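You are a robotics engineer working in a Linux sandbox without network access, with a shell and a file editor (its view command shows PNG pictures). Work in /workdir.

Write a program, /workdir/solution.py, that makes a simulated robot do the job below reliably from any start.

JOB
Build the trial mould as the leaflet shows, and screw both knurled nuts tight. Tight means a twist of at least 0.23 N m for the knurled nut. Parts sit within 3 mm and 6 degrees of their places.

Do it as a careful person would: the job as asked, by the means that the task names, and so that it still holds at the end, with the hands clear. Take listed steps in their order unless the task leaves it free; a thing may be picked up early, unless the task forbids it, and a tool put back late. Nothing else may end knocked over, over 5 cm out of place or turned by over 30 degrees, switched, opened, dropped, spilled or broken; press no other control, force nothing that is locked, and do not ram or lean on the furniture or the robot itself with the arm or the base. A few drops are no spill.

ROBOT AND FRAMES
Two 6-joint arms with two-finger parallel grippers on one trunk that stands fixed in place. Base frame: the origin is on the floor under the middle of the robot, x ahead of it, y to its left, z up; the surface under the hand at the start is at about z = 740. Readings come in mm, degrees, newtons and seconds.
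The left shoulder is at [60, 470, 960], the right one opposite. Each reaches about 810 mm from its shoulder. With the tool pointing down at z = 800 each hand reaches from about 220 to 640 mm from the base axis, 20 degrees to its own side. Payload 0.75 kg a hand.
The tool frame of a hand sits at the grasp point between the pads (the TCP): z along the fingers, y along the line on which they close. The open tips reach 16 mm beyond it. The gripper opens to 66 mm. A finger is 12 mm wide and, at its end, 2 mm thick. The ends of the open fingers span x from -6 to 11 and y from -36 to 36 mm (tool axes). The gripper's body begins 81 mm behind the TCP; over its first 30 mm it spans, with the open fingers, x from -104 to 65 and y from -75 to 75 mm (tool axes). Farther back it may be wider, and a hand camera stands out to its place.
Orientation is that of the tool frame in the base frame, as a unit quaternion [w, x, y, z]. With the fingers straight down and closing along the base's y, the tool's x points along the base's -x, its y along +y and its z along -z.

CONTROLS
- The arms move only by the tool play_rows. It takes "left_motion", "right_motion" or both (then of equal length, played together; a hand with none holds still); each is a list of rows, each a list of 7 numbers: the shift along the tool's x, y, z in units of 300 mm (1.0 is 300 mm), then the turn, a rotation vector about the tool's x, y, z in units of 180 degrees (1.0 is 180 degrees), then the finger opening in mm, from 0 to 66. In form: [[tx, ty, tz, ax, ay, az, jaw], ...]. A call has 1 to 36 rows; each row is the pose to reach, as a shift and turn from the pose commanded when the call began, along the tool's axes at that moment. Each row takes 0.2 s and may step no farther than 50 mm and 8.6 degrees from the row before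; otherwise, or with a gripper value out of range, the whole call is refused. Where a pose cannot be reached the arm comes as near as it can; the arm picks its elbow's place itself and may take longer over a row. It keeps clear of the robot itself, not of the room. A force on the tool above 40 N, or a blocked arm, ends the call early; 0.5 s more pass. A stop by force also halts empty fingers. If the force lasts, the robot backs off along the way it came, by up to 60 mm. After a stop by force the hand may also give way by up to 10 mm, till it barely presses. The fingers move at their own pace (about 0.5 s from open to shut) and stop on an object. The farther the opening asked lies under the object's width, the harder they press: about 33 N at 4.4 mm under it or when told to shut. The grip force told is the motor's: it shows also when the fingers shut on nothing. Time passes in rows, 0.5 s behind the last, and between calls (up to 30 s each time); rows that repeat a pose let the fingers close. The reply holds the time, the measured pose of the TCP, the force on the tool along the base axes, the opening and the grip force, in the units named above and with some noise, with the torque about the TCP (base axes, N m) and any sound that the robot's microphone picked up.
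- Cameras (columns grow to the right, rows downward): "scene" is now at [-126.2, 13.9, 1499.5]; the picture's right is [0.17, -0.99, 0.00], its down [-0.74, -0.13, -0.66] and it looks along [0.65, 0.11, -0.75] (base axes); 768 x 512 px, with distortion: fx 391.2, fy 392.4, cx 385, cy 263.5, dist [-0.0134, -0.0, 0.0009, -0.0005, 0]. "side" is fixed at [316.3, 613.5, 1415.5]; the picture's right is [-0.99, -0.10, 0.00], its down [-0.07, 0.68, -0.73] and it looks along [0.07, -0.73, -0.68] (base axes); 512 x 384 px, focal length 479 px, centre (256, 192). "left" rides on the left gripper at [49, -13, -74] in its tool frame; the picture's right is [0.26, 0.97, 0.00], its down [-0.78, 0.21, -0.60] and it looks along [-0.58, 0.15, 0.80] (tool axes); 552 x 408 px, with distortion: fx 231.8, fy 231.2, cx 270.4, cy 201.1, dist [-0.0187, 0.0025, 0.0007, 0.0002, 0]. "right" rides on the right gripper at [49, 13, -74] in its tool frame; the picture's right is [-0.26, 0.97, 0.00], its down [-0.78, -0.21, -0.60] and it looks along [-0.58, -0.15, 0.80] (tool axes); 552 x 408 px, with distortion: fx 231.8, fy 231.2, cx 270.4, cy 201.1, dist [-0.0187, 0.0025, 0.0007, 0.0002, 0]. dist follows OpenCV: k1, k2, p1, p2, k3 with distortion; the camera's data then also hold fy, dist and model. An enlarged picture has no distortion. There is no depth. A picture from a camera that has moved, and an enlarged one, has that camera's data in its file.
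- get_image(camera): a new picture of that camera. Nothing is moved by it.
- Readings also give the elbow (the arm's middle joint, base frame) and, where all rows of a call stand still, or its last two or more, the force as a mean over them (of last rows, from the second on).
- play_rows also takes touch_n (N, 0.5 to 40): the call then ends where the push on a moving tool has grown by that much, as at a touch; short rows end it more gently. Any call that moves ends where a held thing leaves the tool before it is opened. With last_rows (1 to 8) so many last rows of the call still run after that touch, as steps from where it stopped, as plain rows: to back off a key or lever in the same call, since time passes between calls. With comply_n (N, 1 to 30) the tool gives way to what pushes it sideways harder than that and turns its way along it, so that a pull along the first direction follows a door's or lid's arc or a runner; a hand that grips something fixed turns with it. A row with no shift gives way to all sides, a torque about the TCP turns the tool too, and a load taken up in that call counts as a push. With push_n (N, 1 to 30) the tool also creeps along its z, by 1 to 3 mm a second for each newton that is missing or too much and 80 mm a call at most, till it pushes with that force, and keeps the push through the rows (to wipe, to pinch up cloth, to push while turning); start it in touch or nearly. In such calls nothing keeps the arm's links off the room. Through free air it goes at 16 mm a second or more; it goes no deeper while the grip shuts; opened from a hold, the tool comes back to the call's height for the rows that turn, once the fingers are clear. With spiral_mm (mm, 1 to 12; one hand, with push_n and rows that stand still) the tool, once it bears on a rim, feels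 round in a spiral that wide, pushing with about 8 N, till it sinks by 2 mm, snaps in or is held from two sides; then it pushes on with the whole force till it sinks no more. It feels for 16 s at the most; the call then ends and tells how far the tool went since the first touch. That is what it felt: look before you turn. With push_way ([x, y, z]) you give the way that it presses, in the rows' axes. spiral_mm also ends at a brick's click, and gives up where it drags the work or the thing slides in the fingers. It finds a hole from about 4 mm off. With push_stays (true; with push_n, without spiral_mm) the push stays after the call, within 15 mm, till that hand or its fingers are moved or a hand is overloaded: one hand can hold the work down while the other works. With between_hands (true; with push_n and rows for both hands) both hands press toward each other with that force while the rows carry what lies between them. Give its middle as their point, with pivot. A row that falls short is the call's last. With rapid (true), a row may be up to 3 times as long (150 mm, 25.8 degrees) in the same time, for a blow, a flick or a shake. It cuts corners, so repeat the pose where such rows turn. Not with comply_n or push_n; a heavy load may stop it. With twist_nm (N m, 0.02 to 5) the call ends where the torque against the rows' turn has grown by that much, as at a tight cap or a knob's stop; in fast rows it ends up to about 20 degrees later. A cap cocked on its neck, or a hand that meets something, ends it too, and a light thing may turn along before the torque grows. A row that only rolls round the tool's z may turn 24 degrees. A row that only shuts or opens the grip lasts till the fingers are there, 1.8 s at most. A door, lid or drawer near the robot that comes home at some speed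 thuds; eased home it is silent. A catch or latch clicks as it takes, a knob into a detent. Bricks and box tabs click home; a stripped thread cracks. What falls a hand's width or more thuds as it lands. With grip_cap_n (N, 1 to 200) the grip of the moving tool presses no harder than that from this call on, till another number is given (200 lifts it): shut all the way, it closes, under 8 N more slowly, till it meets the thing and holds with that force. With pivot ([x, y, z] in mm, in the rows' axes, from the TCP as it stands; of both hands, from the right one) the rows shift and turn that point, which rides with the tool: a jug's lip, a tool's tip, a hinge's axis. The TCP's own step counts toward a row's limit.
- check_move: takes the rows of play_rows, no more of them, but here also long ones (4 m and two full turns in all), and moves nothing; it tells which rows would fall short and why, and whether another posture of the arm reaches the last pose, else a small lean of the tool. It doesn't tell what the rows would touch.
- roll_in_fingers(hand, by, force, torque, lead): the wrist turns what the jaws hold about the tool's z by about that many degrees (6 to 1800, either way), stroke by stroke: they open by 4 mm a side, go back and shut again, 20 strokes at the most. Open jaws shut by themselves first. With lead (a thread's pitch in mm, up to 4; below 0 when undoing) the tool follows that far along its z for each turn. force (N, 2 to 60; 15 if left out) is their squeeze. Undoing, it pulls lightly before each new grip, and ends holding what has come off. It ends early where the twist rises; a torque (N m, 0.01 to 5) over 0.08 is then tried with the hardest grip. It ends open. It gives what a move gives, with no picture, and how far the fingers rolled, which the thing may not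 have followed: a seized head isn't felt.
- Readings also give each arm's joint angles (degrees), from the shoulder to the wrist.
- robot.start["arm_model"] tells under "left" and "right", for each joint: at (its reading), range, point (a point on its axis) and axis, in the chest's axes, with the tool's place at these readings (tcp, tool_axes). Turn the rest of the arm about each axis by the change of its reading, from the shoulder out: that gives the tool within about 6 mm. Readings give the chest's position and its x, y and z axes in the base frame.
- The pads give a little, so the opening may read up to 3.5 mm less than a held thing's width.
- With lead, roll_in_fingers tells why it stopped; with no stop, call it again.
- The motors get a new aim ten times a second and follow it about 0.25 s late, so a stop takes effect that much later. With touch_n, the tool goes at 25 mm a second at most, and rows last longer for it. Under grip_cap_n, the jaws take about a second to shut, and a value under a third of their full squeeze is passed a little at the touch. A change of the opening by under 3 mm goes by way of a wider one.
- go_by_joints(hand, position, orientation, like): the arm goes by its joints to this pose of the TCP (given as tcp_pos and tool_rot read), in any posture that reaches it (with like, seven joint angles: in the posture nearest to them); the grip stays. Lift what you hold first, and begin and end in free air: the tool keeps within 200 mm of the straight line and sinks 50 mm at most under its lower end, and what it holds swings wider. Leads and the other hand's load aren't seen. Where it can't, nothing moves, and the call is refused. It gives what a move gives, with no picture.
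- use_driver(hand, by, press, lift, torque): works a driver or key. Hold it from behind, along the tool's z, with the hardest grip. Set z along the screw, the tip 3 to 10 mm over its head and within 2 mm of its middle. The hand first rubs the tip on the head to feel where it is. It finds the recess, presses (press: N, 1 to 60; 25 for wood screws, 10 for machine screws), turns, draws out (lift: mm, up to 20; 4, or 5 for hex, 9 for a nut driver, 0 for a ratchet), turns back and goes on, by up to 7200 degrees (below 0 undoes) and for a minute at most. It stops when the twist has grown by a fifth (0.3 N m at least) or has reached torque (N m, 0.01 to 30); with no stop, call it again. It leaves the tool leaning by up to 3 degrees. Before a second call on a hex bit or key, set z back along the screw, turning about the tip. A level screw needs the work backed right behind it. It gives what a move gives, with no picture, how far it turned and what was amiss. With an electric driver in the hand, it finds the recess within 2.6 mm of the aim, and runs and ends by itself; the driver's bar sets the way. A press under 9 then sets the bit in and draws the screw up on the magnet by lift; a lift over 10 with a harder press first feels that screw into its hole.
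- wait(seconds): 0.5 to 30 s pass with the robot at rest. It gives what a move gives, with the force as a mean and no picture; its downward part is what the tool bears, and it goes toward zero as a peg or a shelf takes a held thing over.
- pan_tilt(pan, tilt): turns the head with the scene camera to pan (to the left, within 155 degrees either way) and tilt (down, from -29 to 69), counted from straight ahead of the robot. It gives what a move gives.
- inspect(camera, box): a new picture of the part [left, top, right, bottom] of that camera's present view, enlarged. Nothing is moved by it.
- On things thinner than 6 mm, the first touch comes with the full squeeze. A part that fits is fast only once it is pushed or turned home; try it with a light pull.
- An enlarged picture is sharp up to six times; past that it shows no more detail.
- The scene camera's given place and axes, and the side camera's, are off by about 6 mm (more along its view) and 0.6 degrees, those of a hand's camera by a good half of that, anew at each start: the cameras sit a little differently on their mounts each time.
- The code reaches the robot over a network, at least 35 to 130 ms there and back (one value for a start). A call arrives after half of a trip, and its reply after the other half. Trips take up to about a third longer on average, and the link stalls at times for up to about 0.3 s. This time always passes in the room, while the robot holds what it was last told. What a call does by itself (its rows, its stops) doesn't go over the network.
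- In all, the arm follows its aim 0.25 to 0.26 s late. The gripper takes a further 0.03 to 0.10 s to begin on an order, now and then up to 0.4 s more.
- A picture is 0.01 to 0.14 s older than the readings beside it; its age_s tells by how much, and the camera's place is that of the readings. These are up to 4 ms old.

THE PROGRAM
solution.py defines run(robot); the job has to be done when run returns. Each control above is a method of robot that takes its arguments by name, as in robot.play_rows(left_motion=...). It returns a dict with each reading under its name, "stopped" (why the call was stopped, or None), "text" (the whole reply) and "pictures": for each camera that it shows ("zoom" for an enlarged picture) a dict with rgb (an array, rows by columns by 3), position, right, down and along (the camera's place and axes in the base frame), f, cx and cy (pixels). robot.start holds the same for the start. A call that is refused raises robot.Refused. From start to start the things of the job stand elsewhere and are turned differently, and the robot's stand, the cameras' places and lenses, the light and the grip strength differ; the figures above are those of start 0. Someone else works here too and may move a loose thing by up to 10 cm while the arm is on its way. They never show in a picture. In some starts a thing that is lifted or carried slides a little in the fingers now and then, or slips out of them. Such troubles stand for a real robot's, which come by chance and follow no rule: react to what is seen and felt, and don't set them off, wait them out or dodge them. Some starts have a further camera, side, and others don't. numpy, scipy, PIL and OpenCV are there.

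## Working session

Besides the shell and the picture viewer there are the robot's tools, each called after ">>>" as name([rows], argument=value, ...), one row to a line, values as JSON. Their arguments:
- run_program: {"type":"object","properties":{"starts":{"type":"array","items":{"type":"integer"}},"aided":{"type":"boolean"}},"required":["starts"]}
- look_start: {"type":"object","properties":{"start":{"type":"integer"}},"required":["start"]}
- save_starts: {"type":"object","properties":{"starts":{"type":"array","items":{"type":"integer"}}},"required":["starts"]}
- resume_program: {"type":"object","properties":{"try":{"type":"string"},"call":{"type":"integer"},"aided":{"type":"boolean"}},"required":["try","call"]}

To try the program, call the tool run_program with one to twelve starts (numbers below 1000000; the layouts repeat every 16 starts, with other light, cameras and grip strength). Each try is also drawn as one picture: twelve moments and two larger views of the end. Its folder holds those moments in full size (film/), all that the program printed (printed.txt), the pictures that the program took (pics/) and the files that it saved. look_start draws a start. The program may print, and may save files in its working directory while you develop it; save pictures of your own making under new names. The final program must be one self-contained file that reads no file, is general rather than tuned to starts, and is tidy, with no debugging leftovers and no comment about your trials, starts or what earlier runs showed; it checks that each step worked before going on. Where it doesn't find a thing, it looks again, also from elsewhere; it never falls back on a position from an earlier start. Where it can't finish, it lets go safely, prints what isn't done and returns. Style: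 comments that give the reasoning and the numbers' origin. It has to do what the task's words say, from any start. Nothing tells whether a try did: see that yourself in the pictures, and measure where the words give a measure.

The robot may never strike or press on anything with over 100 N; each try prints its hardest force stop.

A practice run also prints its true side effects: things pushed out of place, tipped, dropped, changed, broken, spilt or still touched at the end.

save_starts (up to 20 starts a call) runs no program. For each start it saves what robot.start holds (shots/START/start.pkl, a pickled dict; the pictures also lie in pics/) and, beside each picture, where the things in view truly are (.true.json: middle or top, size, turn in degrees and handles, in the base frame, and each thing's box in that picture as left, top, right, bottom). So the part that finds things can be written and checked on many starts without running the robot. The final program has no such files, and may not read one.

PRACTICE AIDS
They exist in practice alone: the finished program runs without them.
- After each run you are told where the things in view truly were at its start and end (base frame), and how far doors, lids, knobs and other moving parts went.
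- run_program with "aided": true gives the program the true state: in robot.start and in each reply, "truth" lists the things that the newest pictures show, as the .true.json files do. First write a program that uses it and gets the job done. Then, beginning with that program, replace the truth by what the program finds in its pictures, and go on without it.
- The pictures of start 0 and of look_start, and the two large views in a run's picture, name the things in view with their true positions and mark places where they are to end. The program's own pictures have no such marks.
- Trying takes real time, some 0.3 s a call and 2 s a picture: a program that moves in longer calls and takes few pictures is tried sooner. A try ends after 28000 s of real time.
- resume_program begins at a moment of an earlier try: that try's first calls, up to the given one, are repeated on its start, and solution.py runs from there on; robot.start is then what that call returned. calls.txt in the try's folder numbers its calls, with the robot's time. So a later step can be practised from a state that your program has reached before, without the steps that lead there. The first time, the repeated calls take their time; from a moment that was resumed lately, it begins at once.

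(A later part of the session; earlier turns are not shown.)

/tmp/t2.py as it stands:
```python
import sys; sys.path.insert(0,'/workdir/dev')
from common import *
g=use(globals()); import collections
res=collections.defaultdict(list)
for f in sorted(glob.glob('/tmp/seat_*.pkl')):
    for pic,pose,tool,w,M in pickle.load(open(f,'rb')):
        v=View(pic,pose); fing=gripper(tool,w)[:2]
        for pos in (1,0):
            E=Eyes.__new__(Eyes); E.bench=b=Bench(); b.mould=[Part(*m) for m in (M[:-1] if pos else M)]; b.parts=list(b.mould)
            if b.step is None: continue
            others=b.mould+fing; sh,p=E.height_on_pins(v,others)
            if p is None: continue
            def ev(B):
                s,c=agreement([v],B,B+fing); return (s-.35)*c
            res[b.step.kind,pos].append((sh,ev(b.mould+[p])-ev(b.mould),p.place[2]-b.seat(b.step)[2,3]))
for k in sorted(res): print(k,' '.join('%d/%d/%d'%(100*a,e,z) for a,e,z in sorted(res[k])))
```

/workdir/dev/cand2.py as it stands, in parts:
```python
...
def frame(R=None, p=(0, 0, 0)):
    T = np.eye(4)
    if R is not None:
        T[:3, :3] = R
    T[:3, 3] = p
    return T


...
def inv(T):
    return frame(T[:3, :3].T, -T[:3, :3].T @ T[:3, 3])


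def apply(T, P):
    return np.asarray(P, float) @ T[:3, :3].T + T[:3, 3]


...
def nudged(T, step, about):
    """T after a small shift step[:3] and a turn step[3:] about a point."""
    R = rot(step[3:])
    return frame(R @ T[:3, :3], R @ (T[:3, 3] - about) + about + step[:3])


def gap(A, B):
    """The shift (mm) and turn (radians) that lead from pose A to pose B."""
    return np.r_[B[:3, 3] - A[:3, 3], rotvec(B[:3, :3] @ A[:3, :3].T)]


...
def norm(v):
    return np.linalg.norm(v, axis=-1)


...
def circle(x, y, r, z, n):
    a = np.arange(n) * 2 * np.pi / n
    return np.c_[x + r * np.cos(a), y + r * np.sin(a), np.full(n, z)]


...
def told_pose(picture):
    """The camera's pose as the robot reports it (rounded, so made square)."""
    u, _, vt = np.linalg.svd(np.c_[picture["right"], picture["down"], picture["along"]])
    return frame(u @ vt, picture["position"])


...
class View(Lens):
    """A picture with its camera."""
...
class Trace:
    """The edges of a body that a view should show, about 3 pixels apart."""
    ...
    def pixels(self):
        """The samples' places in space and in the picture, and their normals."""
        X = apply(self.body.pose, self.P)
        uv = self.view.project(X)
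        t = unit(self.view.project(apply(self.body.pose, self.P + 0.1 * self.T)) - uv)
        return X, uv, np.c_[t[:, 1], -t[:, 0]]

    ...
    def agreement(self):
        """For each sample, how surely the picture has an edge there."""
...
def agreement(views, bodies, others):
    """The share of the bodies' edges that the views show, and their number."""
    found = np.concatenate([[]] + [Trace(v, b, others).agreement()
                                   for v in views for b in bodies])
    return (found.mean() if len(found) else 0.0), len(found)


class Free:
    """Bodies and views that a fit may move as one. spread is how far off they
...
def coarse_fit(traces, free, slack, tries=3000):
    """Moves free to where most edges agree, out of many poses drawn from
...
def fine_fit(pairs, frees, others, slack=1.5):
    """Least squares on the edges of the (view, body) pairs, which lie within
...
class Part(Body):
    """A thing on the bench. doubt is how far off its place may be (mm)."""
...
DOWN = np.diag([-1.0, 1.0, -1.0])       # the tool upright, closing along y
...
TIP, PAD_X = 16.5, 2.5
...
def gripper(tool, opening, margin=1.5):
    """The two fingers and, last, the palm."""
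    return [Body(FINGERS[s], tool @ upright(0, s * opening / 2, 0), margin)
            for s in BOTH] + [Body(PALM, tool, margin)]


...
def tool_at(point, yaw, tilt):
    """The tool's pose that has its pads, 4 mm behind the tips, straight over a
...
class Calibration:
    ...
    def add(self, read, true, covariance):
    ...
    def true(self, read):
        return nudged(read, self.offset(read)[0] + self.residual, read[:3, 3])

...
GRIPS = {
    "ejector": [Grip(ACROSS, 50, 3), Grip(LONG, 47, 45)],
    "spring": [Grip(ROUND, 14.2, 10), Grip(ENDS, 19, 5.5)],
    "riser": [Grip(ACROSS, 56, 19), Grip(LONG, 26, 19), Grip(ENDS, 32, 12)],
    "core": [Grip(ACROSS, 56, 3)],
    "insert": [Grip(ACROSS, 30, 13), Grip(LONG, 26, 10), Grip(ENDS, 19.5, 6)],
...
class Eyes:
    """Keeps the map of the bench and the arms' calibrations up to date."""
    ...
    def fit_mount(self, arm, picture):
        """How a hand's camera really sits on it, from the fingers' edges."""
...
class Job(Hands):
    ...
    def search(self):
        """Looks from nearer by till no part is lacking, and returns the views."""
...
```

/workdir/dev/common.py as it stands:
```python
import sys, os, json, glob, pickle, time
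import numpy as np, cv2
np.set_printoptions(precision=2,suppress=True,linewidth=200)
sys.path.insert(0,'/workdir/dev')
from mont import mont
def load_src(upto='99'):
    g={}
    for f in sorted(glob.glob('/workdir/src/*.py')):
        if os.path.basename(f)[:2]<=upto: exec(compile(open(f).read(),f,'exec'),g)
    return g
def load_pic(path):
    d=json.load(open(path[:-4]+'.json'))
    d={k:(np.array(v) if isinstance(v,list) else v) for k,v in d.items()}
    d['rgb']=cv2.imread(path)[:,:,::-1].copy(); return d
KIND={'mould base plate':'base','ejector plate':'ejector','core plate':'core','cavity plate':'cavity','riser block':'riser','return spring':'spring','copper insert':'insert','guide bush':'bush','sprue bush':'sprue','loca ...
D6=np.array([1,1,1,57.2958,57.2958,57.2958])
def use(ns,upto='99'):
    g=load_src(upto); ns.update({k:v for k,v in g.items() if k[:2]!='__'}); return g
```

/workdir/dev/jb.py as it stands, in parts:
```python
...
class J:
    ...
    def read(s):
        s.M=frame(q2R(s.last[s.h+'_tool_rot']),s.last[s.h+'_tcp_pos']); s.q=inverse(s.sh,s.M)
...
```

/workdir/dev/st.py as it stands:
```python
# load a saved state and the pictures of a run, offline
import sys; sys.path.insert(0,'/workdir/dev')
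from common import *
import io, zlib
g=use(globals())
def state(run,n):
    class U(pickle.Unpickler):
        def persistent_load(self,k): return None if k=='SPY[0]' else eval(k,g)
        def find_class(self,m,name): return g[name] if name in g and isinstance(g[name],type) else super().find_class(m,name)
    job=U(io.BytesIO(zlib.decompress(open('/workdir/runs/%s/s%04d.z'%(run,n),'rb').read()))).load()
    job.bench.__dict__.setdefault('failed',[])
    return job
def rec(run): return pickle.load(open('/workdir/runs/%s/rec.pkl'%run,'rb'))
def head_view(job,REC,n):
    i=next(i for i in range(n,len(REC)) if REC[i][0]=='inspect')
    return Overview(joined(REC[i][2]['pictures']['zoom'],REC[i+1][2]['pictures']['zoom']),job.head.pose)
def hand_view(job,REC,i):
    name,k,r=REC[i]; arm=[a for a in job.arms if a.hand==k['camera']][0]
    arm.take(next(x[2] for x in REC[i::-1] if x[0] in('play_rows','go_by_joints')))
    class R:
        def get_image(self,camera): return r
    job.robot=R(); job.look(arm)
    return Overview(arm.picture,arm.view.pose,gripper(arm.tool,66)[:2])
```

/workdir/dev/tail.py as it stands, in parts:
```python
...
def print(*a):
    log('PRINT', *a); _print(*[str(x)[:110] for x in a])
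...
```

View /tmp/sheet.png

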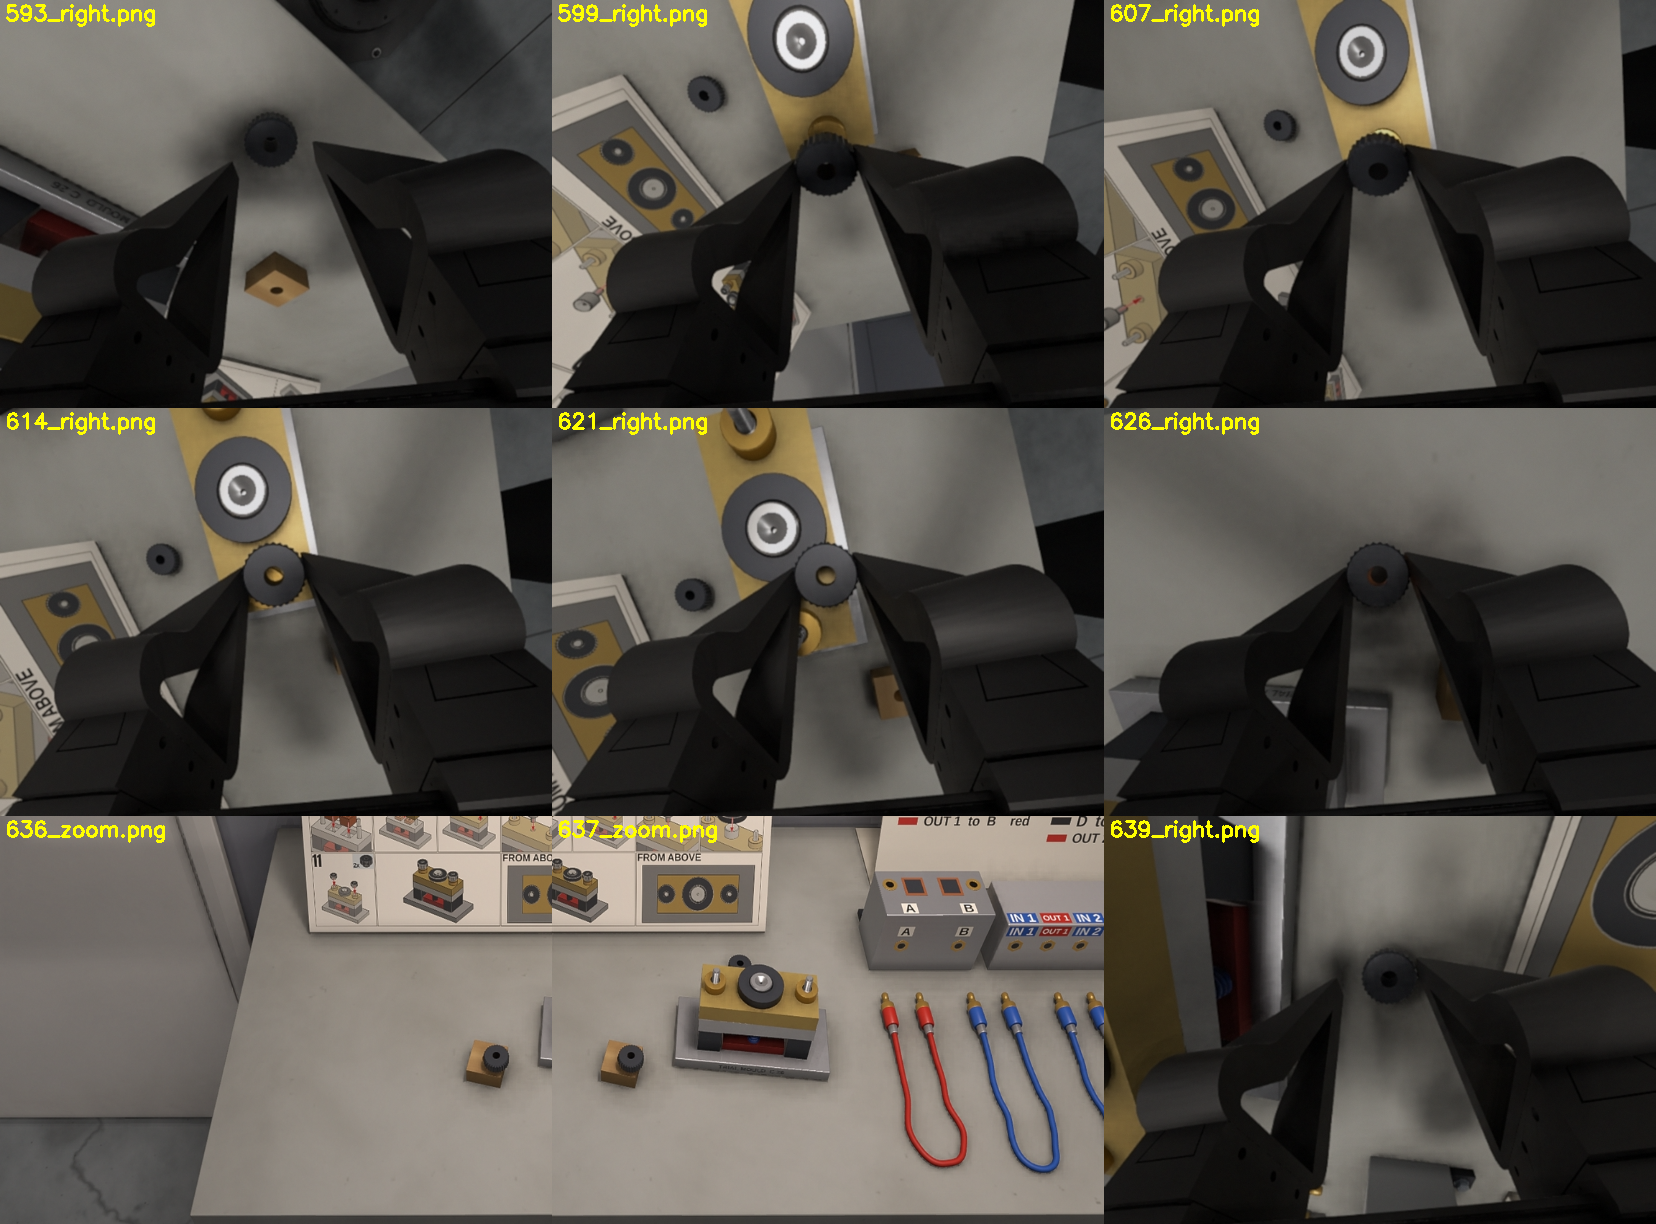

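```bash
cd /workdir; cat > /tmp/t.py <<'E'
import sys; sys.path.insert(0,'/workdir/dev')
from clean import *
d='runs/052_start212/pics/'
p0=load_pic(d+'000_right.png')
R=np.c_[[-0.26,0.97,0],[-0.78,-0.21,-0.6],[-0.58,-0.15,0.8]]; u,_,vt=np.linalg.svd(R); M=frame(u@vt,(49,13,-74))
for n in (583,585,591,593,599,607,614,621,626,639,647,655,661,664,666):
    T=told_pose(load_pic(d+'%03d_right.png'%n))@inv(M); print(n,T[:3,3].round(1),'z',T[:3,2].round(2),'y',T[:3,1].round(2))
E
python /tmp/t.py; sed -n '568,584p' runs/052_start212/calls.txt | cut -c1-150; ls runs/052_start212 runs/052_start212/film; cat src/42_hand.py
```

```text
583 [ 440.7 -151.9  865.3] z [-0.03 -0.01 -1.  ] y [-0.99  0.11  0.03]
585 [ 440.1 -152.6  863.5] z [-0.03 -0.   -1.  ] y [-0.99  0.11  0.03]
591 [ 440.2 -151.8  881.4] z [-0.03  0.   -1.  ] y [-0.99  0.11  0.03]
593 [296.2 -87.8 789.3] z [-0.02 -0.04 -1.  ] y [-0.75  0.66 -0.01]
599 [ 446.6 -104.7  884.9] z [-0.03 -0.03 -1.  ] y [-0.99  0.12  0.03]
607 [448.3 -95.3 880.8] z [-0.04 -0.34 -0.94] y [-0.99  0.11  0.01]
614 [ 439.  -105.   869.1] z [-0.09 -0.4  -0.91] y [-0.99  0.11  0.05]
621 [ 424.7 -120.5  853.3] z [-0.15 -0.49 -0.86] y [-0.99  0.12  0.11]
626 [337.  -62.6 773.9] z [-0.37 -0.06 -0.93] y [-0.16  0.99  0.  ]
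639 [ 533.9 -152.8  780.3] z [-0.13  0.17 -0.98] y [ 0.94  0.34 -0.06]
647 [ 333.5 -106.5  788.8] z [-0.06 -0.23 -0.97] y [-0.98  0.2   0.02]
655 [ 335.1 -108.8  790.3] z [-0.03 -0.03 -1.  ] y [-0.75  0.66  0.  ]
661 [ 446.  -104.3  884.1] z [-0.04 -0.04 -1.  ] y [-0.99  0.12  0.03]
664 [ 446.3 -102.2  878.1] z [-0.02 -0.01 -1.  ] y [-0.99  0.11  0.02]
666 [ 446.2 -101.3  879.4] z [-0.02 -0.01 -1.  ] y [-0.99  0.11  0.02]
568 943.5 s play_rows
569 945.3 s play_rows
570 945.4 s get_image
571 947.2 s play_rows
572 948.3 s play_rows
573 952.4 s play_rows
574 952.5 s get_image
575 955.8 s play_rows
576 956.8 s play_rows
577 958.2 s play_rows
578 959.2 s play_rows
579 960.8 s play_rows
580 961.6 s play_rows
581 962.4 s go_by_joints
582 966.8 s play_rows
583 966.8 s inspect
584 966.9 s inspect
runs/052_start212:
calls.txt
film
film.png
pics
printed.txt
solution.py

runs/052_start212/film:
00_0s.png
01_70s.png
02_110s.png
03_178s.png
04_283s.png
05_392s.png
06_599s.png
07_782s.png
08_967s.png
09_1208s.png
10_1480s.png
11_1842s.png


# The gripper in its tool frame, measured in the cameras' pictures; a finger's y
# counts from its pad. The pads' middle lies 2.5 mm off the TCP along x.
TIP, PAD_X = 16.5, 2.5
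WEDGE = np.vstack([rectangle(-17, 15.3, 4, 20.9, -24.8), rectangle(-2.7, 7.9, 0, 0.2, TIP)])
FINGER = [np.vstack([rectangle(-17, 15.3, 1, 21, -24.8), rectangle(-3.5, 8.5, 0, 2, TIP)]),
          np.vstack([rectangle(-25, 22, 2, 27, -45), rectangle(-17, 17, 1, 22, -24.8)]),
          box(-25, 22, 2, 27, -81, -45)]
OUTLINES = {s: Shape([WEDGE * (1, s, 1)]) for s in BOTH}
FINGERS = {s: Shape([block * (1, s, 1) for block in FINGER]) for s in BOTH}
PALM = Shape([box(-23, 23, -75, 75, -111, -81),          # the fingers' rail
              box(23, 66, -28, 28, -100, -70),           # the camera
              box(-104, -23, -32, 32, -145, -97),        # the housing opposite
              box(-40, 35, -38, 38, -HAND - 30, -111)])


def gripper(tool, opening, margin=1.5):
    """The two fingers and, last, the palm."""
    return [Body(FINGERS[s], tool @ upright(0, s * opening / 2, 0), margin)
            for s in BOTH] + [Body(PALM, tool, margin)]


def skin(blocks, step):
    """Points about step mm apart on the faces of these blocks."""
    points = []
    for c in blocks:
        u, v, w = np.meshgrid(*[np.linspace(0, 1, int(norm(c[k] - c[0]) / step) + 2)
                                for k in (1, 3, 4)])
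        outer = (u % 1 == 0) | (v % 1 == 0) | (w % 1 == 0)
        u, v, w = u[outer], v[outer], w[outer]
        ring = np.c_[(1 - u) * (1 - v), u * (1 - v), u * v, (1 - u) * v]
        points.append(np.c_[ring * (1 - w[:, None]), ring * w[:, None]] @ c)
    return np.vstack(points)


# The palm is taken as 4 mm larger, so that it keeps off the table too.
FINGER_SKIN = skin(FINGER, 5)
PALM_SKIN = skin([c + 4 * np.sign(c - c.mean(0)) for c in PALM.solids], 8)


def gripper_skin(opening):
    finger = FINGER_SKIN + (0, opening / 2, 0)
    return np.vstack([finger, finger * (1, -1, 1), PALM_SKIN])


def tool_at(point, yaw, tilt):
    """The tool's pose that has its pads, 4 mm behind the tips, straight over a
    point and the tips' lowest corner level with it. The fingers close along
    the y axis turned by yaw, and are tilted about that line."""
    R = turn(2, yaw) @ turn(1, tilt) @ DOWN
    pad = R @ (PAD_X, 0, TIP - 4)
    lowest = min((R @ (PAD_X + s * 6, 0, TIP))[2] for s in BOTH)
    return frame(R, point - np.r_[pad[:2], lowest])


class Calibration:
    """Where a tool truly is, given where it is read.

    The difference is taken as a Gaussian process: an offset of each joint, part
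    fixed, part changing slowly with posture and part growing with the load, and
    a rigid offset between the robot's frame and that of the head's pictures.
    Every look of the hand's camera at known parts adds a sample.
    """

    FIXED = np.array([1.2, 1.0, 1.0, 2.5, 4.0, 2.0])        # degrees per joint
    CHANGING = np.array([0.12, 0.3, 0.24, 0.2, 0.4, 0.16])
    OVER = np.array([60.0, 45, 45, 60, 45, 180])            # degrees of posture
    PER_NEWTON = np.array([0.01, 0.06, 0.06, 0.04, 0.06, 0.01])
    RIGID = np.r_[6, 6, 1, np.radians([0.35, 0.35, 0.3])]
    IN_TOOL = np.r_[0.6, 0.6, 0.6, np.radians([0.15, 0.15, 0.15])]
    SCATTER = np.diag(np.r_[0.3, 0.3, 0.3, np.radians([0.12, 0.12, 0.12])] ** 2)
    KEPT = 40                                               # samples

    def __init__(self, shoulder):
        self.shoulder = shoulder
        self.load = 0.0
        self.samples, self.offsets, self.noises = [], [], []
        self.weights, self.residual = np.zeros((0, 0)), np.zeros(6)
        # The joints' offsets turn the tool by degrees, but shift it by no more
        # than some 6 mm in the middle of the bench.
        J = jacobian(shoulder, inverse(shoulder, frame(DOWN, (500, shoulder[1] / 8, 850))))[:3]
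        self.fixed = np.linalg.cholesky(np.linalg.inv(np.diag(self.FIXED ** -2) + J.T @ J / 36))

    def describe(self, read):
        """The posture, and the offset's basis: its steady and changing parts."""
        q = inverse(self.shoulder, read)
        J = jacobian(self.shoulder, q)
        rigid = np.eye(6)
        rigid[:3, 3:] = np.cross(np.eye(3), read[:3, 3] - (480, 0, TABLE)).T
        return q, np.hstack([J @ self.fixed, J * self.PER_NEWTON * self.load, rigid * self.RIGID,
                             np.kron(np.eye(2), read[:3, :3]) * self.IN_TOOL]), J * self.CHANGING

    def kernel(self, a, b):
        near = np.exp(-0.5 * (((a[0] - b[0]) / self.OVER) ** 2).sum())
        return a[1] @ b[1].T + near * a[2] @ b[2].T

    def add(self, read, true, covariance):
        for kept, new in ((self.samples, self.describe(read)), (self.offsets, gap(read, true)),
                          (self.noises, covariance + self.SCATTER)):
            kept[:] = kept[1 - self.KEPT:] + [new]
        K = np.block([[self.kernel(a, b) for b in self.samples] for a in self.samples])
        self.weights = np.linalg.inv(K + block_diag(*self.noises))
        # The moves that follow a look count on exactly what it saw.
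        self.residual = gap(read, true) - self.offset(read)[0]

    def offset(self, read):
        """The expected offset at this reading, and its covariance."""
        here = self.describe(read)
        k = np.hstack([np.zeros((6, 0))] + [self.kernel(here, s) for s in self.samples])
        gain = k @ self.weights
        return gain @ np.ravel(self.offsets), self.kernel(here, here) - gain @ k.T + self.SCATTER

    def true(self, read):
        return nudged(read, self.offset(read)[0] + self.residual, read[:3, 3])

    def reading(self, true):
        """The reading at which the tool is truly at this pose."""
        read = true
        for _ in range(3):
            read = nudged(true, -self.offset(read)[0] - self.residual, true[:3, 3])
        return read
```

```bash
cd /workdir; python - <<'E'
import cv2,numpy as np
d='runs/052_start212/pics/'; ims=[]
for n in (599,607,614,621,626,661,664,666):
    im=cv2.imread(d+'%03d_right.png'%n)[95:225,210:340]; im=(255*(im/255.)**0.55).astype(np.uint8)
    im=cv2.resize(im,None,fx=3,fy=3,interpolation=cv2.INTER_CUBIC); cv2.putText(im,str(n),(5,20),0,.7,(0,255,255),2); ims.append(im)
cv2.imwrite('/tmp/a.png',np.vstack([np.hstack(ims[:4]),np.hstack(ims[4:])]))
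E
```

```text
(no output)
```

View /tmp/a.png

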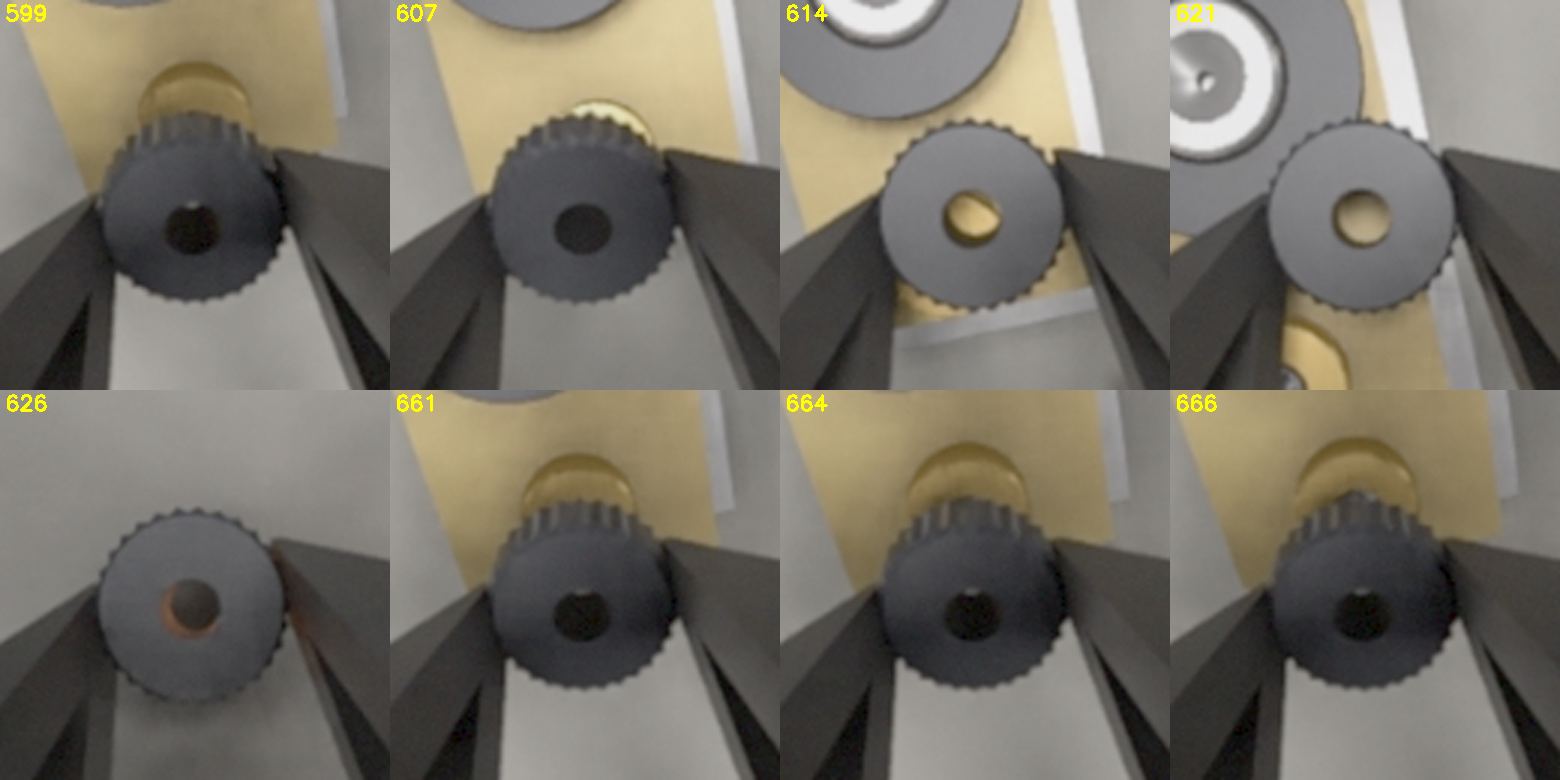

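```bash
cd /workdir; cat > /tmp/t.py <<'E'
import glob,re,collections,numpy as np
tot=collections.Counter(); out=[]
for f in sorted(glob.glob('runs/0[345]*/log.txt')):
    if int(f[5:8])<37: continue
    kind=None
    for l in open(f):
        m=re.search(r'PICK \w+ (\w+)',l)
        if m: kind=m.group(1); first=True
        m=re.search(r'look . innov \[(.*?)\] grip \[(.*?)\] held ([\d.]+)/(\d+)',l)
        if m:
            g=np.array(m.group(2).split(),float); tot[kind]+=1
            if np.abs(g[3:]).max()>5 or np.abs(g[:3]).max()>3.5: out.append((kind,f[5:17],l[:4],g,m.group(3),first))
            first=False
print(tot)
for o in sorted(out,key=lambda o:o[:3]): print(o[0],o[1][:3]+o[1][-3:],o[2],o[3][[0,2,4]],o[4],'first' if o[5] else '')
E
python /tmp/t.py | cut -c1-200 | head -70
```

```text
Counter({'spring': 200, 'insert': 172, 'riser': 161, 'nut': 130, 'bush': 120, 'cavity': 105, 'ejector': 101, 'core': 93, 'sprue': 92, 'ring': 75, 'block': 5})
bush 047132  466 [2.  0.1 5.3] 0.78 
bush 047133  692 [1.2 6.2 9.3] 0.92 first
bush 047136  470 [1.7 5.9 8.8] 0.89 first
cavity 037112  376 [0.1 4.6 1.7] 0.92 first
cavity 043120  527 [0.8 0.4 5.5] 0.90 
cavity 044128  438 [ 0.1  6.6 -0.9] 0.91 
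cavity 047133  619 [0.3 4.3 0.9] 0.92 first
cavity 047134  305 [0.3 4.3 0.9] 0.87 first
cavity 049134   18 [-0.1  6.8 -1.2] 0.91 first
core 043122  328 [0.2 5.8 0.5] 0.86 first
core 044129   31 [0.2 4.4 0.1] 0.88 first
core 047132  318 [0.1 4.8 0.2] 0.88 
core 047135  283 [-0.3  4.  -0.7] 0.86 first
insert 043120  423 [-1.7  6.8 13.4] 0.85 first
nut 037112  484 [-1.2 -0.5 -6.9] 0.72 first
nut 044127  712 [-0.5  0.1 -6.2] 0.76 first
nut 046123 1039 [1.7 0.3 9.2] 0.56 
nut 047134  711 [ 0.1  0.5 -5.4] 0.76 first
riser 044130  270 [0.9 6.2 1.9] 0.76 first
spring 043120  134 [ 1.1 -1.9  8.5] 0.58 
spring 043121  185 [-0.4  2.3  7.6] 0.68 first
spring 043121  205 [-1.   2.6  7. ] 0.64 first
spring 043122  168 [-0.9  3.4  6.2] 0.68 
spring 044123  236 [-0.8  1.4  6.9] 0.69 first
spring 044125  222 [  0.3   0.6 -10.7] 0.86 first
spring 044125  240 [-1.1  1.2 13.3] 0.85 first
spring 049133  184 [-1.4  4.4  8.3] 0.66 
sprue 043122  657 [-1.7  4.9 -0.5] 0.68 first
sprue 046123  809 [-1.   4.3 -1. ] 0.65 first
```

```bash
cd /workdir; cat > /tmp/t.py <<'E'
import sys; sys.path.insert(0,'/workdir/dev')
from clean import *
d='runs/052_start212/pics/'
R=np.c_[[-0.26,0.97,0],[-0.78,-0.21,-0.6],[-0.58,-0.15,0.8]]; u,_,vt=np.linalg.svd(R); M=frame(u@vt,(49,13,-74))
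class A: pass
arm=A(); arm.mount=M; arm.width=37.6; E=Eyes.__new__(Eyes)
E.fit_mount(arm,load_pic(d+'593_right.png')); print(gap(M,arm.mount)*D6)
ims=[]
for n in (599,607,661,664):
    tool=frame(DOWN,(400,0,880)); view=View(load_pic(d+'%03d_right.png'%n),tool@arm.mount); fingers=gripper(tool,25.5)[:2]
    for dz in (-1,0,1):
      nominal=inv(tool_at(np.array([0,0,8.+dz]),0,0)); part=Part('nut',tool@nominal); res=[]
      for slide in (1.5,5):
        part.pose=tool@nominal
        free = Free([part], apply(tool, (PAD_X, 0, TIP - 4)), np.array([slide, 0.3, slide, 0.5, 1.7 * slide, 0.5]), tool[:3, :3])
        coarse_fit([Trace(view, part, fingers)], free, 1, 1000); fine_fit([(view, part)], [free], fingers, 0.8)
        s=agreement([view],[part],fingers); res.append('%.2f/%d %s'%(*s,(gap(nominal,inv(tool)@part.pose)*D6)[[0,2,4]].round(1)))
        if dz==0:
            im=cv2.resize((255*(view.rgb[95:225,210:340,::-1]/255.)**.55).astype(np.uint8),None,fx=3,fy=3,interpolation=cv2.INTER_CUBIC); t=Trace(view,part,fingers)
            for (a,b),q in zip((t.pixels()[1]+.5-(210,95))*3,t.agreement()): cv2.circle(im,(int(a),int(b)),2,(0,255,0) if q>.5 else (255,0,255),-1)
            ims.append(im)
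      print(n,dz,res)
cv2.imwrite('/tmp/a.png',np.vstack([np.hstack(ims[::2]),np.hstack(ims[1::2])]))
E
python /tmp/t.py
```

```text
[ 1.91 -2.17 -7.13 -0.02  0.05 -0.15]
599 -1 ['0.62/77 [0.4 1.5 4.7]', '0.65/77 [ -3.7   1.5 -18.6]']
599 0 ['0.63/77 [0.2 0.7 4.5]', '0.63/78 [0.5 0.6 5.7]']
599 1 ['0.58/77 [-0.7  0.3  0.2]', '0.62/77 [ 0.5 -0.4  5.7]']
607 -1 ['0.59/88 [-0.2 -0.  -8.1]', '0.70/73 [ -4.2   1.7 -19.2]']
607 0 ['0.72/77 [-0.1  1.   4.3]', '0.70/74 [ -4.2   0.7 -19.1]']
607 1 ['0.72/77 [-0.3  0.2  4.2]', '0.70/74 [ -4.2  -0.2 -19.1]']
661 -1 ['0.64/77 [0.7 1.7 4.3]', '0.65/77 [ -3.5   1.9 -18.8]']
661 0 ['0.63/79 [0.6 1.  4.4]', '0.63/77 [0.8 1.  5.5]']
661 1 ['0.62/79 [-0.2  0.4  1.2]', '0.64/77 [ 0.8 -0.   5.5]']
664 -1 ['0.56/77 [0.1 2.  0.7]', '0.58/75 [ -3.5   1.7 -19.4]']
664 0 ['0.57/78 [-0.   1.2  0.5]', '0.57/76 [ -3.5   0.8 -19. ]']
664 1 ['0.56/78 [-0.2  0.4  0.3]', '0.58/78 [ 0.9 -0.1  5.8]']
```

View /tmp/a.png

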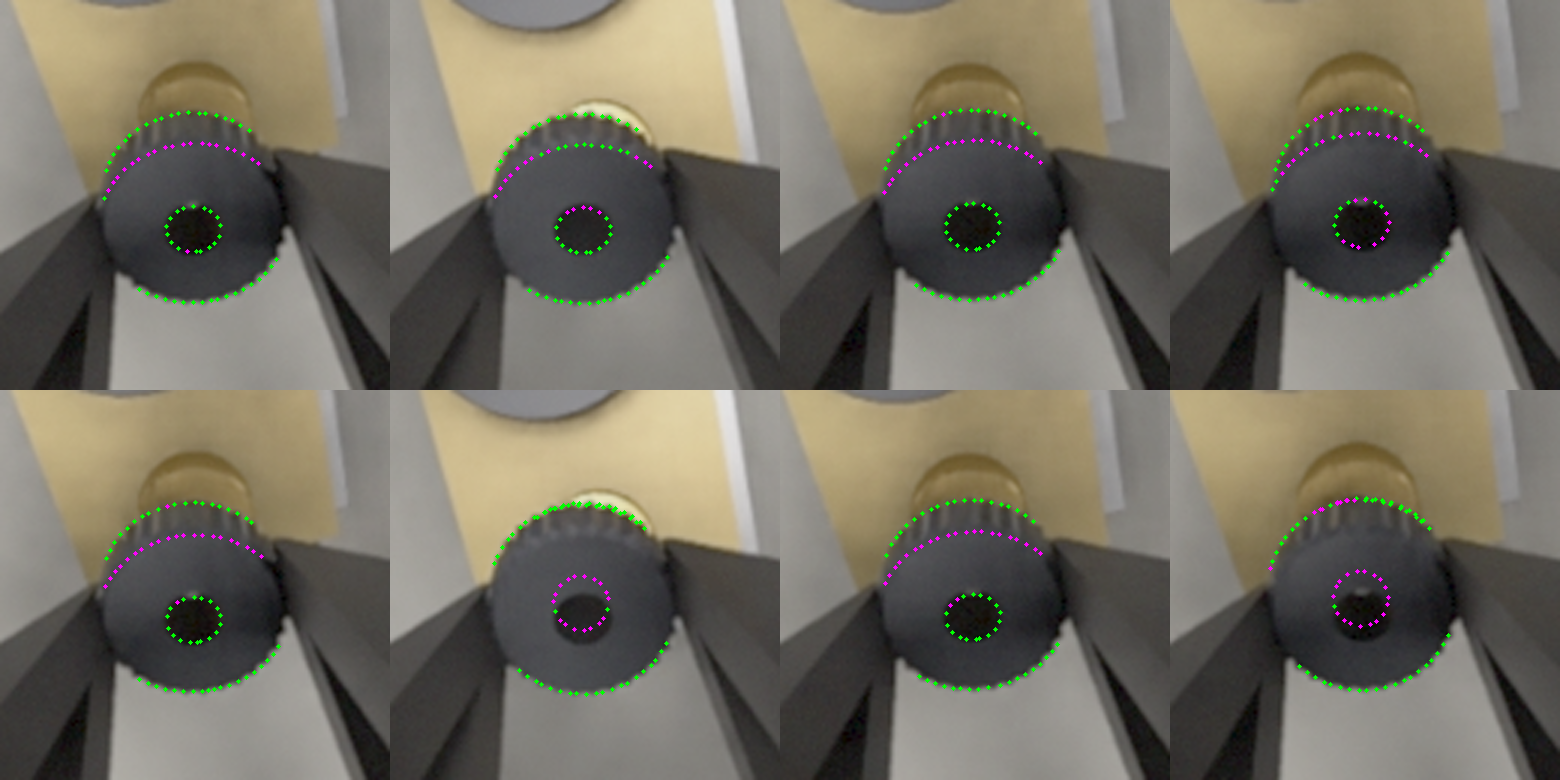

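```bash
cd /workdir; cat > /tmp/t.py <<'E'
import sys,re; sys.path.insert(0,'/workdir/dev')
from st import *
def support(view,part,fingers):
    t=Trace(view,part,fingers)
    if not len(t): return 0
    uv=t.pixels()[1]
    return (t.agreement()/np.exp(-0.5*(norm(uv[:,None]-uv)/2)**2).sum(1)).sum()
rng=np.random.default_rng(0); out=[]
for run in sys.argv[2:]:
    R=rec(run); REC=R[1]; off=R[3]; job=state(run,int(sorted(glob.glob('runs/%s/s*.z'%run))[-1][-6:-2])); kind=None
    for l in open('runs/%s/log.txt'%run):
        m=re.search(r'FIT (\w+) (\w+)',l)
        if m: hand,kind=m.groups()
        m=re.search(r'look . innov \[(.*?)\] grip \[(.*?)\] held ([\d.]+)/(\d+)',l)
        if m and kind:
            gl=np.array(m.group(2).split(),float); i=int(l[:4])-off-1; pic=REC[i][2]['pictures'][hand]; w=REC[i-1][2][hand+'_gripper_width']
            arm=[a for a in job.arms if a.hand==hand][0]; tool=frame(DOWN,(400,0,880)); view=View(pic,tool@arm.mount); fingers=gripper(tool,w)[:2]
            for k in range(4 if kind in('nut','spring') or abs(gl[2])>3 else 1):
                nominal=inv(tool_at(np.array([rng.normal(0,.6),0,GRIPS[kind][0].height+rng.normal(0,.8)]),0,0)); part=Part(kind,tool@nominal); res=[]
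                for slide in (1.5,5):
                    part.pose=tool@nominal
                    free = Free([part], apply(tool, (PAD_X, 0, TIP - 4)), np.array([slide, 0.3, slide, 0.5, 1.7 * slide, 0.5]), tool[:3, :3])
                    coarse_fit([Trace(view, part, fingers)], free, 1, 1000); fine_fit([(view, part)], [free], fingers, 0.8)
                    res.append(np.r_[agreement([view],[part],fingers)[0],support(view,part,fingers),(gap(nominal,inv(tool)@part.pose)*D6)[[0,2,4]]])
                out.append((run,int(l[:4]),kind,gl[[0,2,4]],np.array(res)))
            kind=None
pickle.dump(out,open(sys.argv[1],'wb'))
E
(python /tmp/t.py /tmp/o1.pkl 043_start120 043_start121 043_start122 044_start125 044_start127 044_start129 044_start130 049_start133 049_start202 & python /tmp/t.py /tmp/o2.pkl 047_start131 047_start132 047_start133 047_start134 047_start135 047_start136 049_start128 037_start112 044_start123; wait)
cat > /tmp/u.py <<'E'
import pickle,numpy as np
np.set_printoptions(precision=2,suppress=True,linewidth=200)
O=pickle.load(open('/tmp/o1.pkl','rb'))+pickle.load(open('/tmp/o2.pkl','rb')); print(len(O))
for run,n,kind,gl,r in sorted(O,key=lambda o:o[2]):
    d=r[1,2:]-r[0,2:]
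    if (abs(d[2])>5 or abs(d[1])>2.5) and (r[1,0]-r[0,0]>0.03 or r[1,1]/r[0,1]>1.03): print(kind,run[:3]+run[-3:],n,'log',gl,'narrow',r[0,2:].round(1),'wide',r[1,2:].round(1),'dshare %.2f'%(r[1,0]-r[0,0]),'ratio %.2f'%(r[1,1]/r[0,1]))
E
python /tmp/u.py | cut -c1-150
```

```text
Traceback (most recent call last):
  File "/tmp/t.py", line 16, in <module>
    gl=np.array(m.group(2).split(),float); i=int(l[:4])-off-1; pic=REC[i][2]['pictures'][hand]; w=REC[i-1][2][hand+'_gripper_width']
                                                                   ~~~~~~~~~~~~~~~~~~~~~^^^^^^
KeyError: 'right'
Traceback (most recent call last):
  File "/tmp/t.py", line 16, in <module>
    gl=np.array(m.group(2).split(),float); i=int(l[:4])-off-1; pic=REC[i][2]['pictures'][hand]; w=REC[i-1][2][hand+'_gripper_width']
                                                                   ~~~~~~~~~~~~~~~~~~~~~^^^^^^
KeyError: 'right'
Traceback (most recent call last):
  File "/tmp/u.py", line 3, in <module>
    O=pickle.load(open('/tmp/o1.pkl','rb'))+pickle.load(open('/tmp/o2.pkl','rb')); print(len(O))
                  ~~~~^^^^^^^^^^^^^^^^^^^^
FileNotFoundError: [Errno 2] No such file or directory: '/tmp/o1.pkl'
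```

```bash
cd /workdir; cat > /tmp/s.py <<'E'
import glob,re,numpy as np
v=[]
for f in sorted(glob.glob('runs/0[45]*/log.txt')):
    prev=None
    for l in open(f):
        m=re.search(r'follow (.) (\d+) to \[(.*?)\] miss \[(.*?)\]',l)
        if m and m.group(2)=='6':
            p=np.array(m.group(3).split(),float); e=np.linalg.norm(np.array(m.group(4).split(),float)[:3])
            if prev is not None and np.linalg.norm(p-prev)<12: v.append((round(e,1),f[5:17],l[:4]))
            prev=p
        else: prev=None
print(len(v),sorted(v)[-10:])
E
python /tmp/s.py
```

```text
1314 [(np.float64(6.2), '047_start133', ' 683'), (np.float64(6.3), '047_start132', ' 419'), (np.float64(6.4), '044_start123', ' 470'), (np.float64(6.5), '049_start202', ' 423'), (np.float64(6.8), '044_start126', ' 491'), (np.float64(6.9), '044_start123', ' 349'), (np.float64(7.0), '049_start133', ' 477'), (np.float64(7.4), '047_start134', ' 691'), (np.float64(7.7), '044_start126', ' 405'), (np.float64(9.0), '044_start126', ' 448')]
```

```bash
cd /workdir; python - <<'E'
import pickle
for run in ('043_start120','047_start131','049_start133'):
    R=pickle.load(open('runs/%s/rec.pkl'%run,'rb')); l=next(l for l in open('runs/%s/log.txt'%run) if ' held ' in l and 'look' in l); n=int(l[:4]); print(l[:30],R[3],[(x[0],x[1].get('camera'),list(x[2].get('pictures',{}))) for x in R[1][n-2:n+1]])
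E
ls -la runs/047_start131/rec.pkl; grep -n "FIT" runs/047_start131/log.txt | head -3; grep -n -A12 "FIT" runs/047_start131/log.txt | grep look | head -3 | cut -c1-120
```

```text
  20   look r innov [-1.1  1.7 0 [('play_rows', None, []), ('get_image', 'right', ['right']), ('play_rows', None, [])]
  18   look r innov [-0.9  1.  0 [('play_rows', None, []), ('get_image', 'right', ['right']), ('play_rows', None, [])]
  18   look r innov [ 0.7 -2.5 0 [('play_rows', None, []), ('get_image', 'right', ['right']), ('play_rows', None, [])]
-rw-r--r-- 1 agent agent 103539826 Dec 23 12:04 runs/047_start131/rec.pkl
172: 161 FIT right ejector
191: 174 FIT right ejector
216: 195 FIT right spring
184- 169   look r innov [ 0.1  0.1 -0.  -0.   0.   0.1] grip   co90/25 ri81/127 bl89/143 bu74/34 sp88/62 sp75/190 ej80/2
193- 176   look r innov [ 0.1 -0.5  0.9 -0.2 -0.   0.1] grip [ 0.4 -0.  -0.2 -0.2 -0.   0. ] held 0.85/441 ca84/108 BA71
196- 179   look r innov [ 0.1  0.1 -0.1  0.1 -0.  -0. ] grip [-0.  0.  0.  0.  0. -0.] held 0.84/440 ca84/114 BA69/287 r
```

```bash
cd /workdir; sed -i "s/        m=re.search(r'FIT/        if 'PICK' in l or 'PRINT' in l: kind=None\n        m=re.search(r'FIT/" /tmp/t.py; (python /tmp/t.py /tmp/o1.pkl 043_start120 043_start121 043_start122 044_start125 044_start127 044_start129 044_start130 049_start133 049_start202 & python /tmp/t.py /tmp/o2.pkl 047_start131 047_start132 047_start133 047_start134 047_start135 047_start136 049_start128 037_start112 044_start123; wait); python /tmp/u.py | cut -c1-150
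```

```text
457
nut 047134 562 log [-0.4  0.3 -0.2] narrow [ 0.4 -1.7 -0.2] wide [ 2.1 -2.7  6.8] dshare 0.05 ratio 1.10
nut 047134 562 log [-0.4  0.3 -0.2] narrow [ 1.  -0.7 -0.4] wide [ 2.6 -1.3  6.7] dshare 0.03 ratio 1.08
nut 047134 562 log [-0.4  0.3 -0.2] narrow [ 0.8 -0.  -0.1] wide [ 2.1 -0.3  6.7] dshare 0.02 ratio 1.04
nut 037112 498 log [-0.  -0.2  0.2] narrow [ 0.8 -0.8  0.3] wide [ 2.1 -1.5  6.2] dshare 0.03 ratio 1.09
nut 037112 498 log [-0.  -0.2  0.2] narrow [ 0.8 -1.4  0.3] wide [ 2.  -2.1  6. ] dshare 0.03 ratio 1.08
nut 037112 498 log [-0.  -0.2  0.2] narrow [ 0.6 -0.9  0.3] wide [ 1.9 -1.6  6.2] dshare 0.04 ratio 1.10
nut 037112 498 log [-0.  -0.2  0.2] narrow [ 1.6 -0.   0.3] wide [ 2.9 -0.7  6.2] dshare 0.03 ratio 1.08
spring 043121 205 log [-1.   2.6  7. ] narrow [-1.  -0.6 -0. ] wide [-1.5  2.   7. ] dshare 0.04 ratio 0.91
spring 043121 205 log [-1.   2.6  7. ] narrow [-1.9 -1.5  0.1] wide [-2.3  1.1  7.1] dshare 0.07 ratio 0.99
spring 043121 205 log [-1.   2.6  7. ] narrow [-0.9  0.2 -0. ] wide [-1.7  3.7  7. ] dshare 0.05 ratio 0.99
spring 043121 205 log [-1.   2.6  7. ] narrow [-0.9 -1.   0.1] wide [-1.4  1.6  7.1] dshare 0.06 ratio 0.98
spring 049128 125 log [ 0.   0.2 -0.7] narrow [ 1.8 -1.8  1.9] wide [ 0.5  2.  -1. ] dshare 0.13 ratio 1.23
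```

```bash
cd /workdir; cat > /tmp/u.py <<'E'
import pickle,numpy as np
np.set_printoptions(precision=2,suppress=True,linewidth=200)
O=pickle.load(open('/tmp/o1.pkl','rb'))+pickle.load(open('/tmp/o2.pkl','rb')); seen=set()
for run,n,kind,gl,r in sorted(O,key=lambda o:o[2]):
    if (abs(gl[1])>3.5 or abs(r[1,4])>12 or abs(r[0,4])>5) and (run,n) not in seen: seen.add((run,n)); print(kind,run[:3]+run[-3:],n,'log',gl,'narrow',r[0,2:].round(1),'wide',r[1,2:].round(1),'dshare %.2f'%(r[1,0]-r[0,0]),'ratio %.2f'%(r[1,1]/r[0,1]))
for k in ('nut','spring','bush','insert'):
    t=np.array([r[0,4] for _,_,kind,_,r in O if kind==k]); print(k,len(t),'narrow tilt pct',np.percentile(t,[0,5,25,50,75,95,100]).round(1))
E
python /tmp/u.py | cut -c1-150
```

```text
cavity 047133 619 log [0.3 4.3 0.9] narrow [-0.5  3.   0.9] wide [-0.5  3.   0.9] dshare 0.00 ratio 1.00
cavity 047134 305 log [0.3 4.3 0.9] narrow [-0.7  1.7  0.8] wide [-0.7  1.7  0.8] dshare -0.00 ratio 1.00
cavity 037112 376 log [0.1 4.6 1.7] narrow [-1.4  5.4  1.7] wide [-1.4  5.4  1.7] dshare 0.00 ratio 1.01
core 047135 283 log [-0.3  4.  -0.7] narrow [ 0.8  4.5 -0.7] wide [ 0.8  4.5 -0.7] dshare -0.00 ratio 1.00
nut 043120 677 log [0.9 0.2 1.5] narrow [-0.7 -0.2  1.6] wide [ -4.4  -0.4 -19.9] dshare 0.02 ratio 0.79
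riser 044130 270 log [0.9 6.2 1.9] narrow [-0.5  4.7  1.9] wide [-0.5  4.9  2. ] dshare 0.01 ratio 1.00
spring 043121 185 log [-0.4  2.3  7.6] narrow [2.6 1.6 5.7] wide [2.4 3.1 8. ] dshare 0.08 ratio 1.06
spring 044123 236 log [-0.8  1.4  6.9] narrow [-1.1 -0.6  5.1] wide [-1.5  1.   6.9] dshare 0.08 ratio 1.07
nut 116 narrow tilt pct [-1.  -0.4  0.   0.3  0.8  4.8  5. ]
spring 144 narrow tilt pct [-1.5 -1.  -0.4  0.1  0.6  1.3  5.7]
bush 32 narrow tilt pct [-0.7 -0.3  0.1  0.4  0.9  1.3  1.9]
insert 32 narrow tilt pct [-1.1 -0.5 -0.1  0.3  0.6  1.4  1.7]
```

```bash
cd /workdir; python - <<'E'
s=open('/tmp/t.py').read()
s=s.replace("for k in range(4 if kind in('nut','spring') or abs(gl[2])>3 else 1):","for k in range(0 if abs(gl[2])>2 or abs(gl[4])>3 or kind in ('core','cavity','ejector','riser') else 2):")
s=s.replace("nominal=inv(tool_at(np.array([rng.normal(0,.6),0,GRIPS[kind][0].height+rng.normal(0,.8)]),0,0)); part=Part(kind,tool@nominal); res=[]","true=inv(tool_at(np.array([0,0,GRIPS[kind][0].height]),0,0)); true=nudged(true,gl*(1,0,1,0,1/57.3,0),true[:3,3]); nominal=nudged(true,np.r_[rng.normal(0,.8),0,-rng.uniform(3,7),0,np.radians(rng.uniform(-10,10)),0],np.array([PAD_X,0,TIP-4])); part=Part(kind,tool@nominal); res=[]")
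s=s.replace("gap(nominal,inv(tool)@part.pose)","gap(true,inv(tool)@part.pose)")
open('/tmp/t2.py','w').write(s)
E
(python /tmp/t2.py /tmp/p1.pkl 043_start120 043_start121 043_start122 044_start125 044_start127 044_start129 044_start130 049_start133 049_start202 & python /tmp/t2.py /tmp/p2.pkl 047_start131 047_start132 047_start133 047_start134 047_start135 047_start136 049_start128 037_start112 044_start123; wait)
python - <<'E'
import pickle,numpy as np
for a,b in (('p1','p2'),('o1','o2')):
  O=pickle.load(open('/tmp/%s.pkl'%a,'rb'))+pickle.load(open('/tmp/%s.pkl'%b,'rb'))
  rules={'old':lambda r:r[1,0]-r[0,0]>.06,'narrow':lambda r:False,'wide':lambda r:True}
  for t in (1.0,1.05,1.1,1.15): rules['s%.2f'%t]=lambda r,t=t:r[1,1]/r[0,1]>t
  for k in ('nut','spring','bush','insert','sprue','ring'):
    R=[r for _,_,kind,_,r in O if kind==k]
    print(a,k,len(R),{n:sum(bool(abs(r[int(f(r)),4])>5.5 or abs(r[int(f(r)),3])>3.2) for r in R) for n,f in rules.items()})
E
```

```text
p1 nut 50 {'old': 15, 'narrow': 15, 'wide': 8, 's1.00': 13, 's1.05': 16, 's1.10': 16, 's1.15': 15}
p1 spring 66 {'old': 18, 'narrow': 34, 'wide': 19, 's1.00': 18, 's1.05': 18, 's1.10': 21, 's1.15': 24}
p1 bush 64 {'old': 1, 'narrow': 4, 'wide': 3, 's1.00': 4, 's1.05': 4, 's1.10': 4, 's1.15': 4}
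p1 insert 58 {'old': 0, 'narrow': 1, 'wide': 0, 's1.00': 0, 's1.05': 0, 's1.10': 0, 's1.15': 0}
p1 sprue 30 {'old': 0, 'narrow': 0, 'wide': 0, 's1.00': 0, 's1.05': 0, 's1.10': 0, 's1.15': 0}
p1 ring 30 {'old': 0, 'narrow': 0, 'wide': 0, 's1.00': 0, 's1.05': 0, 's1.10': 0, 's1.15': 0}
o1 nut 116 {'old': 0, 'narrow': 0, 'wide': 19, 's1.00': 13, 's1.05': 6, 's1.10': 1, 's1.15': 0}
o1 spring 144 {'old': 6, 'narrow': 1, 'wide': 42, 's1.00': 5, 's1.05': 3, 's1.10': 1, 's1.15': 1}
o1 bush 32 {'old': 0, 'narrow': 0, 'wide': 1, 's1.00': 1, 's1.05': 0, 's1.10': 0, 's1.15': 0}
o1 insert 32 {'old': 1, 'narrow': 1, 'wide': 1, 's1.00': 1, 's1.05': 1, 's1.10': 1, 's1.15': 1}
o1 sprue 15 {'old': 0, 'narrow': 0, 'wide': 0, 's1.00': 0, 's1.05': 0, 's1.10': 0, 's1.15': 0}
o1 ring 15 {'old': 0, 'narrow': 0, 'wide': 0, 's1.00': 0, 's1.05': 0, 's1.10': 0, 's1.15': 0}
```

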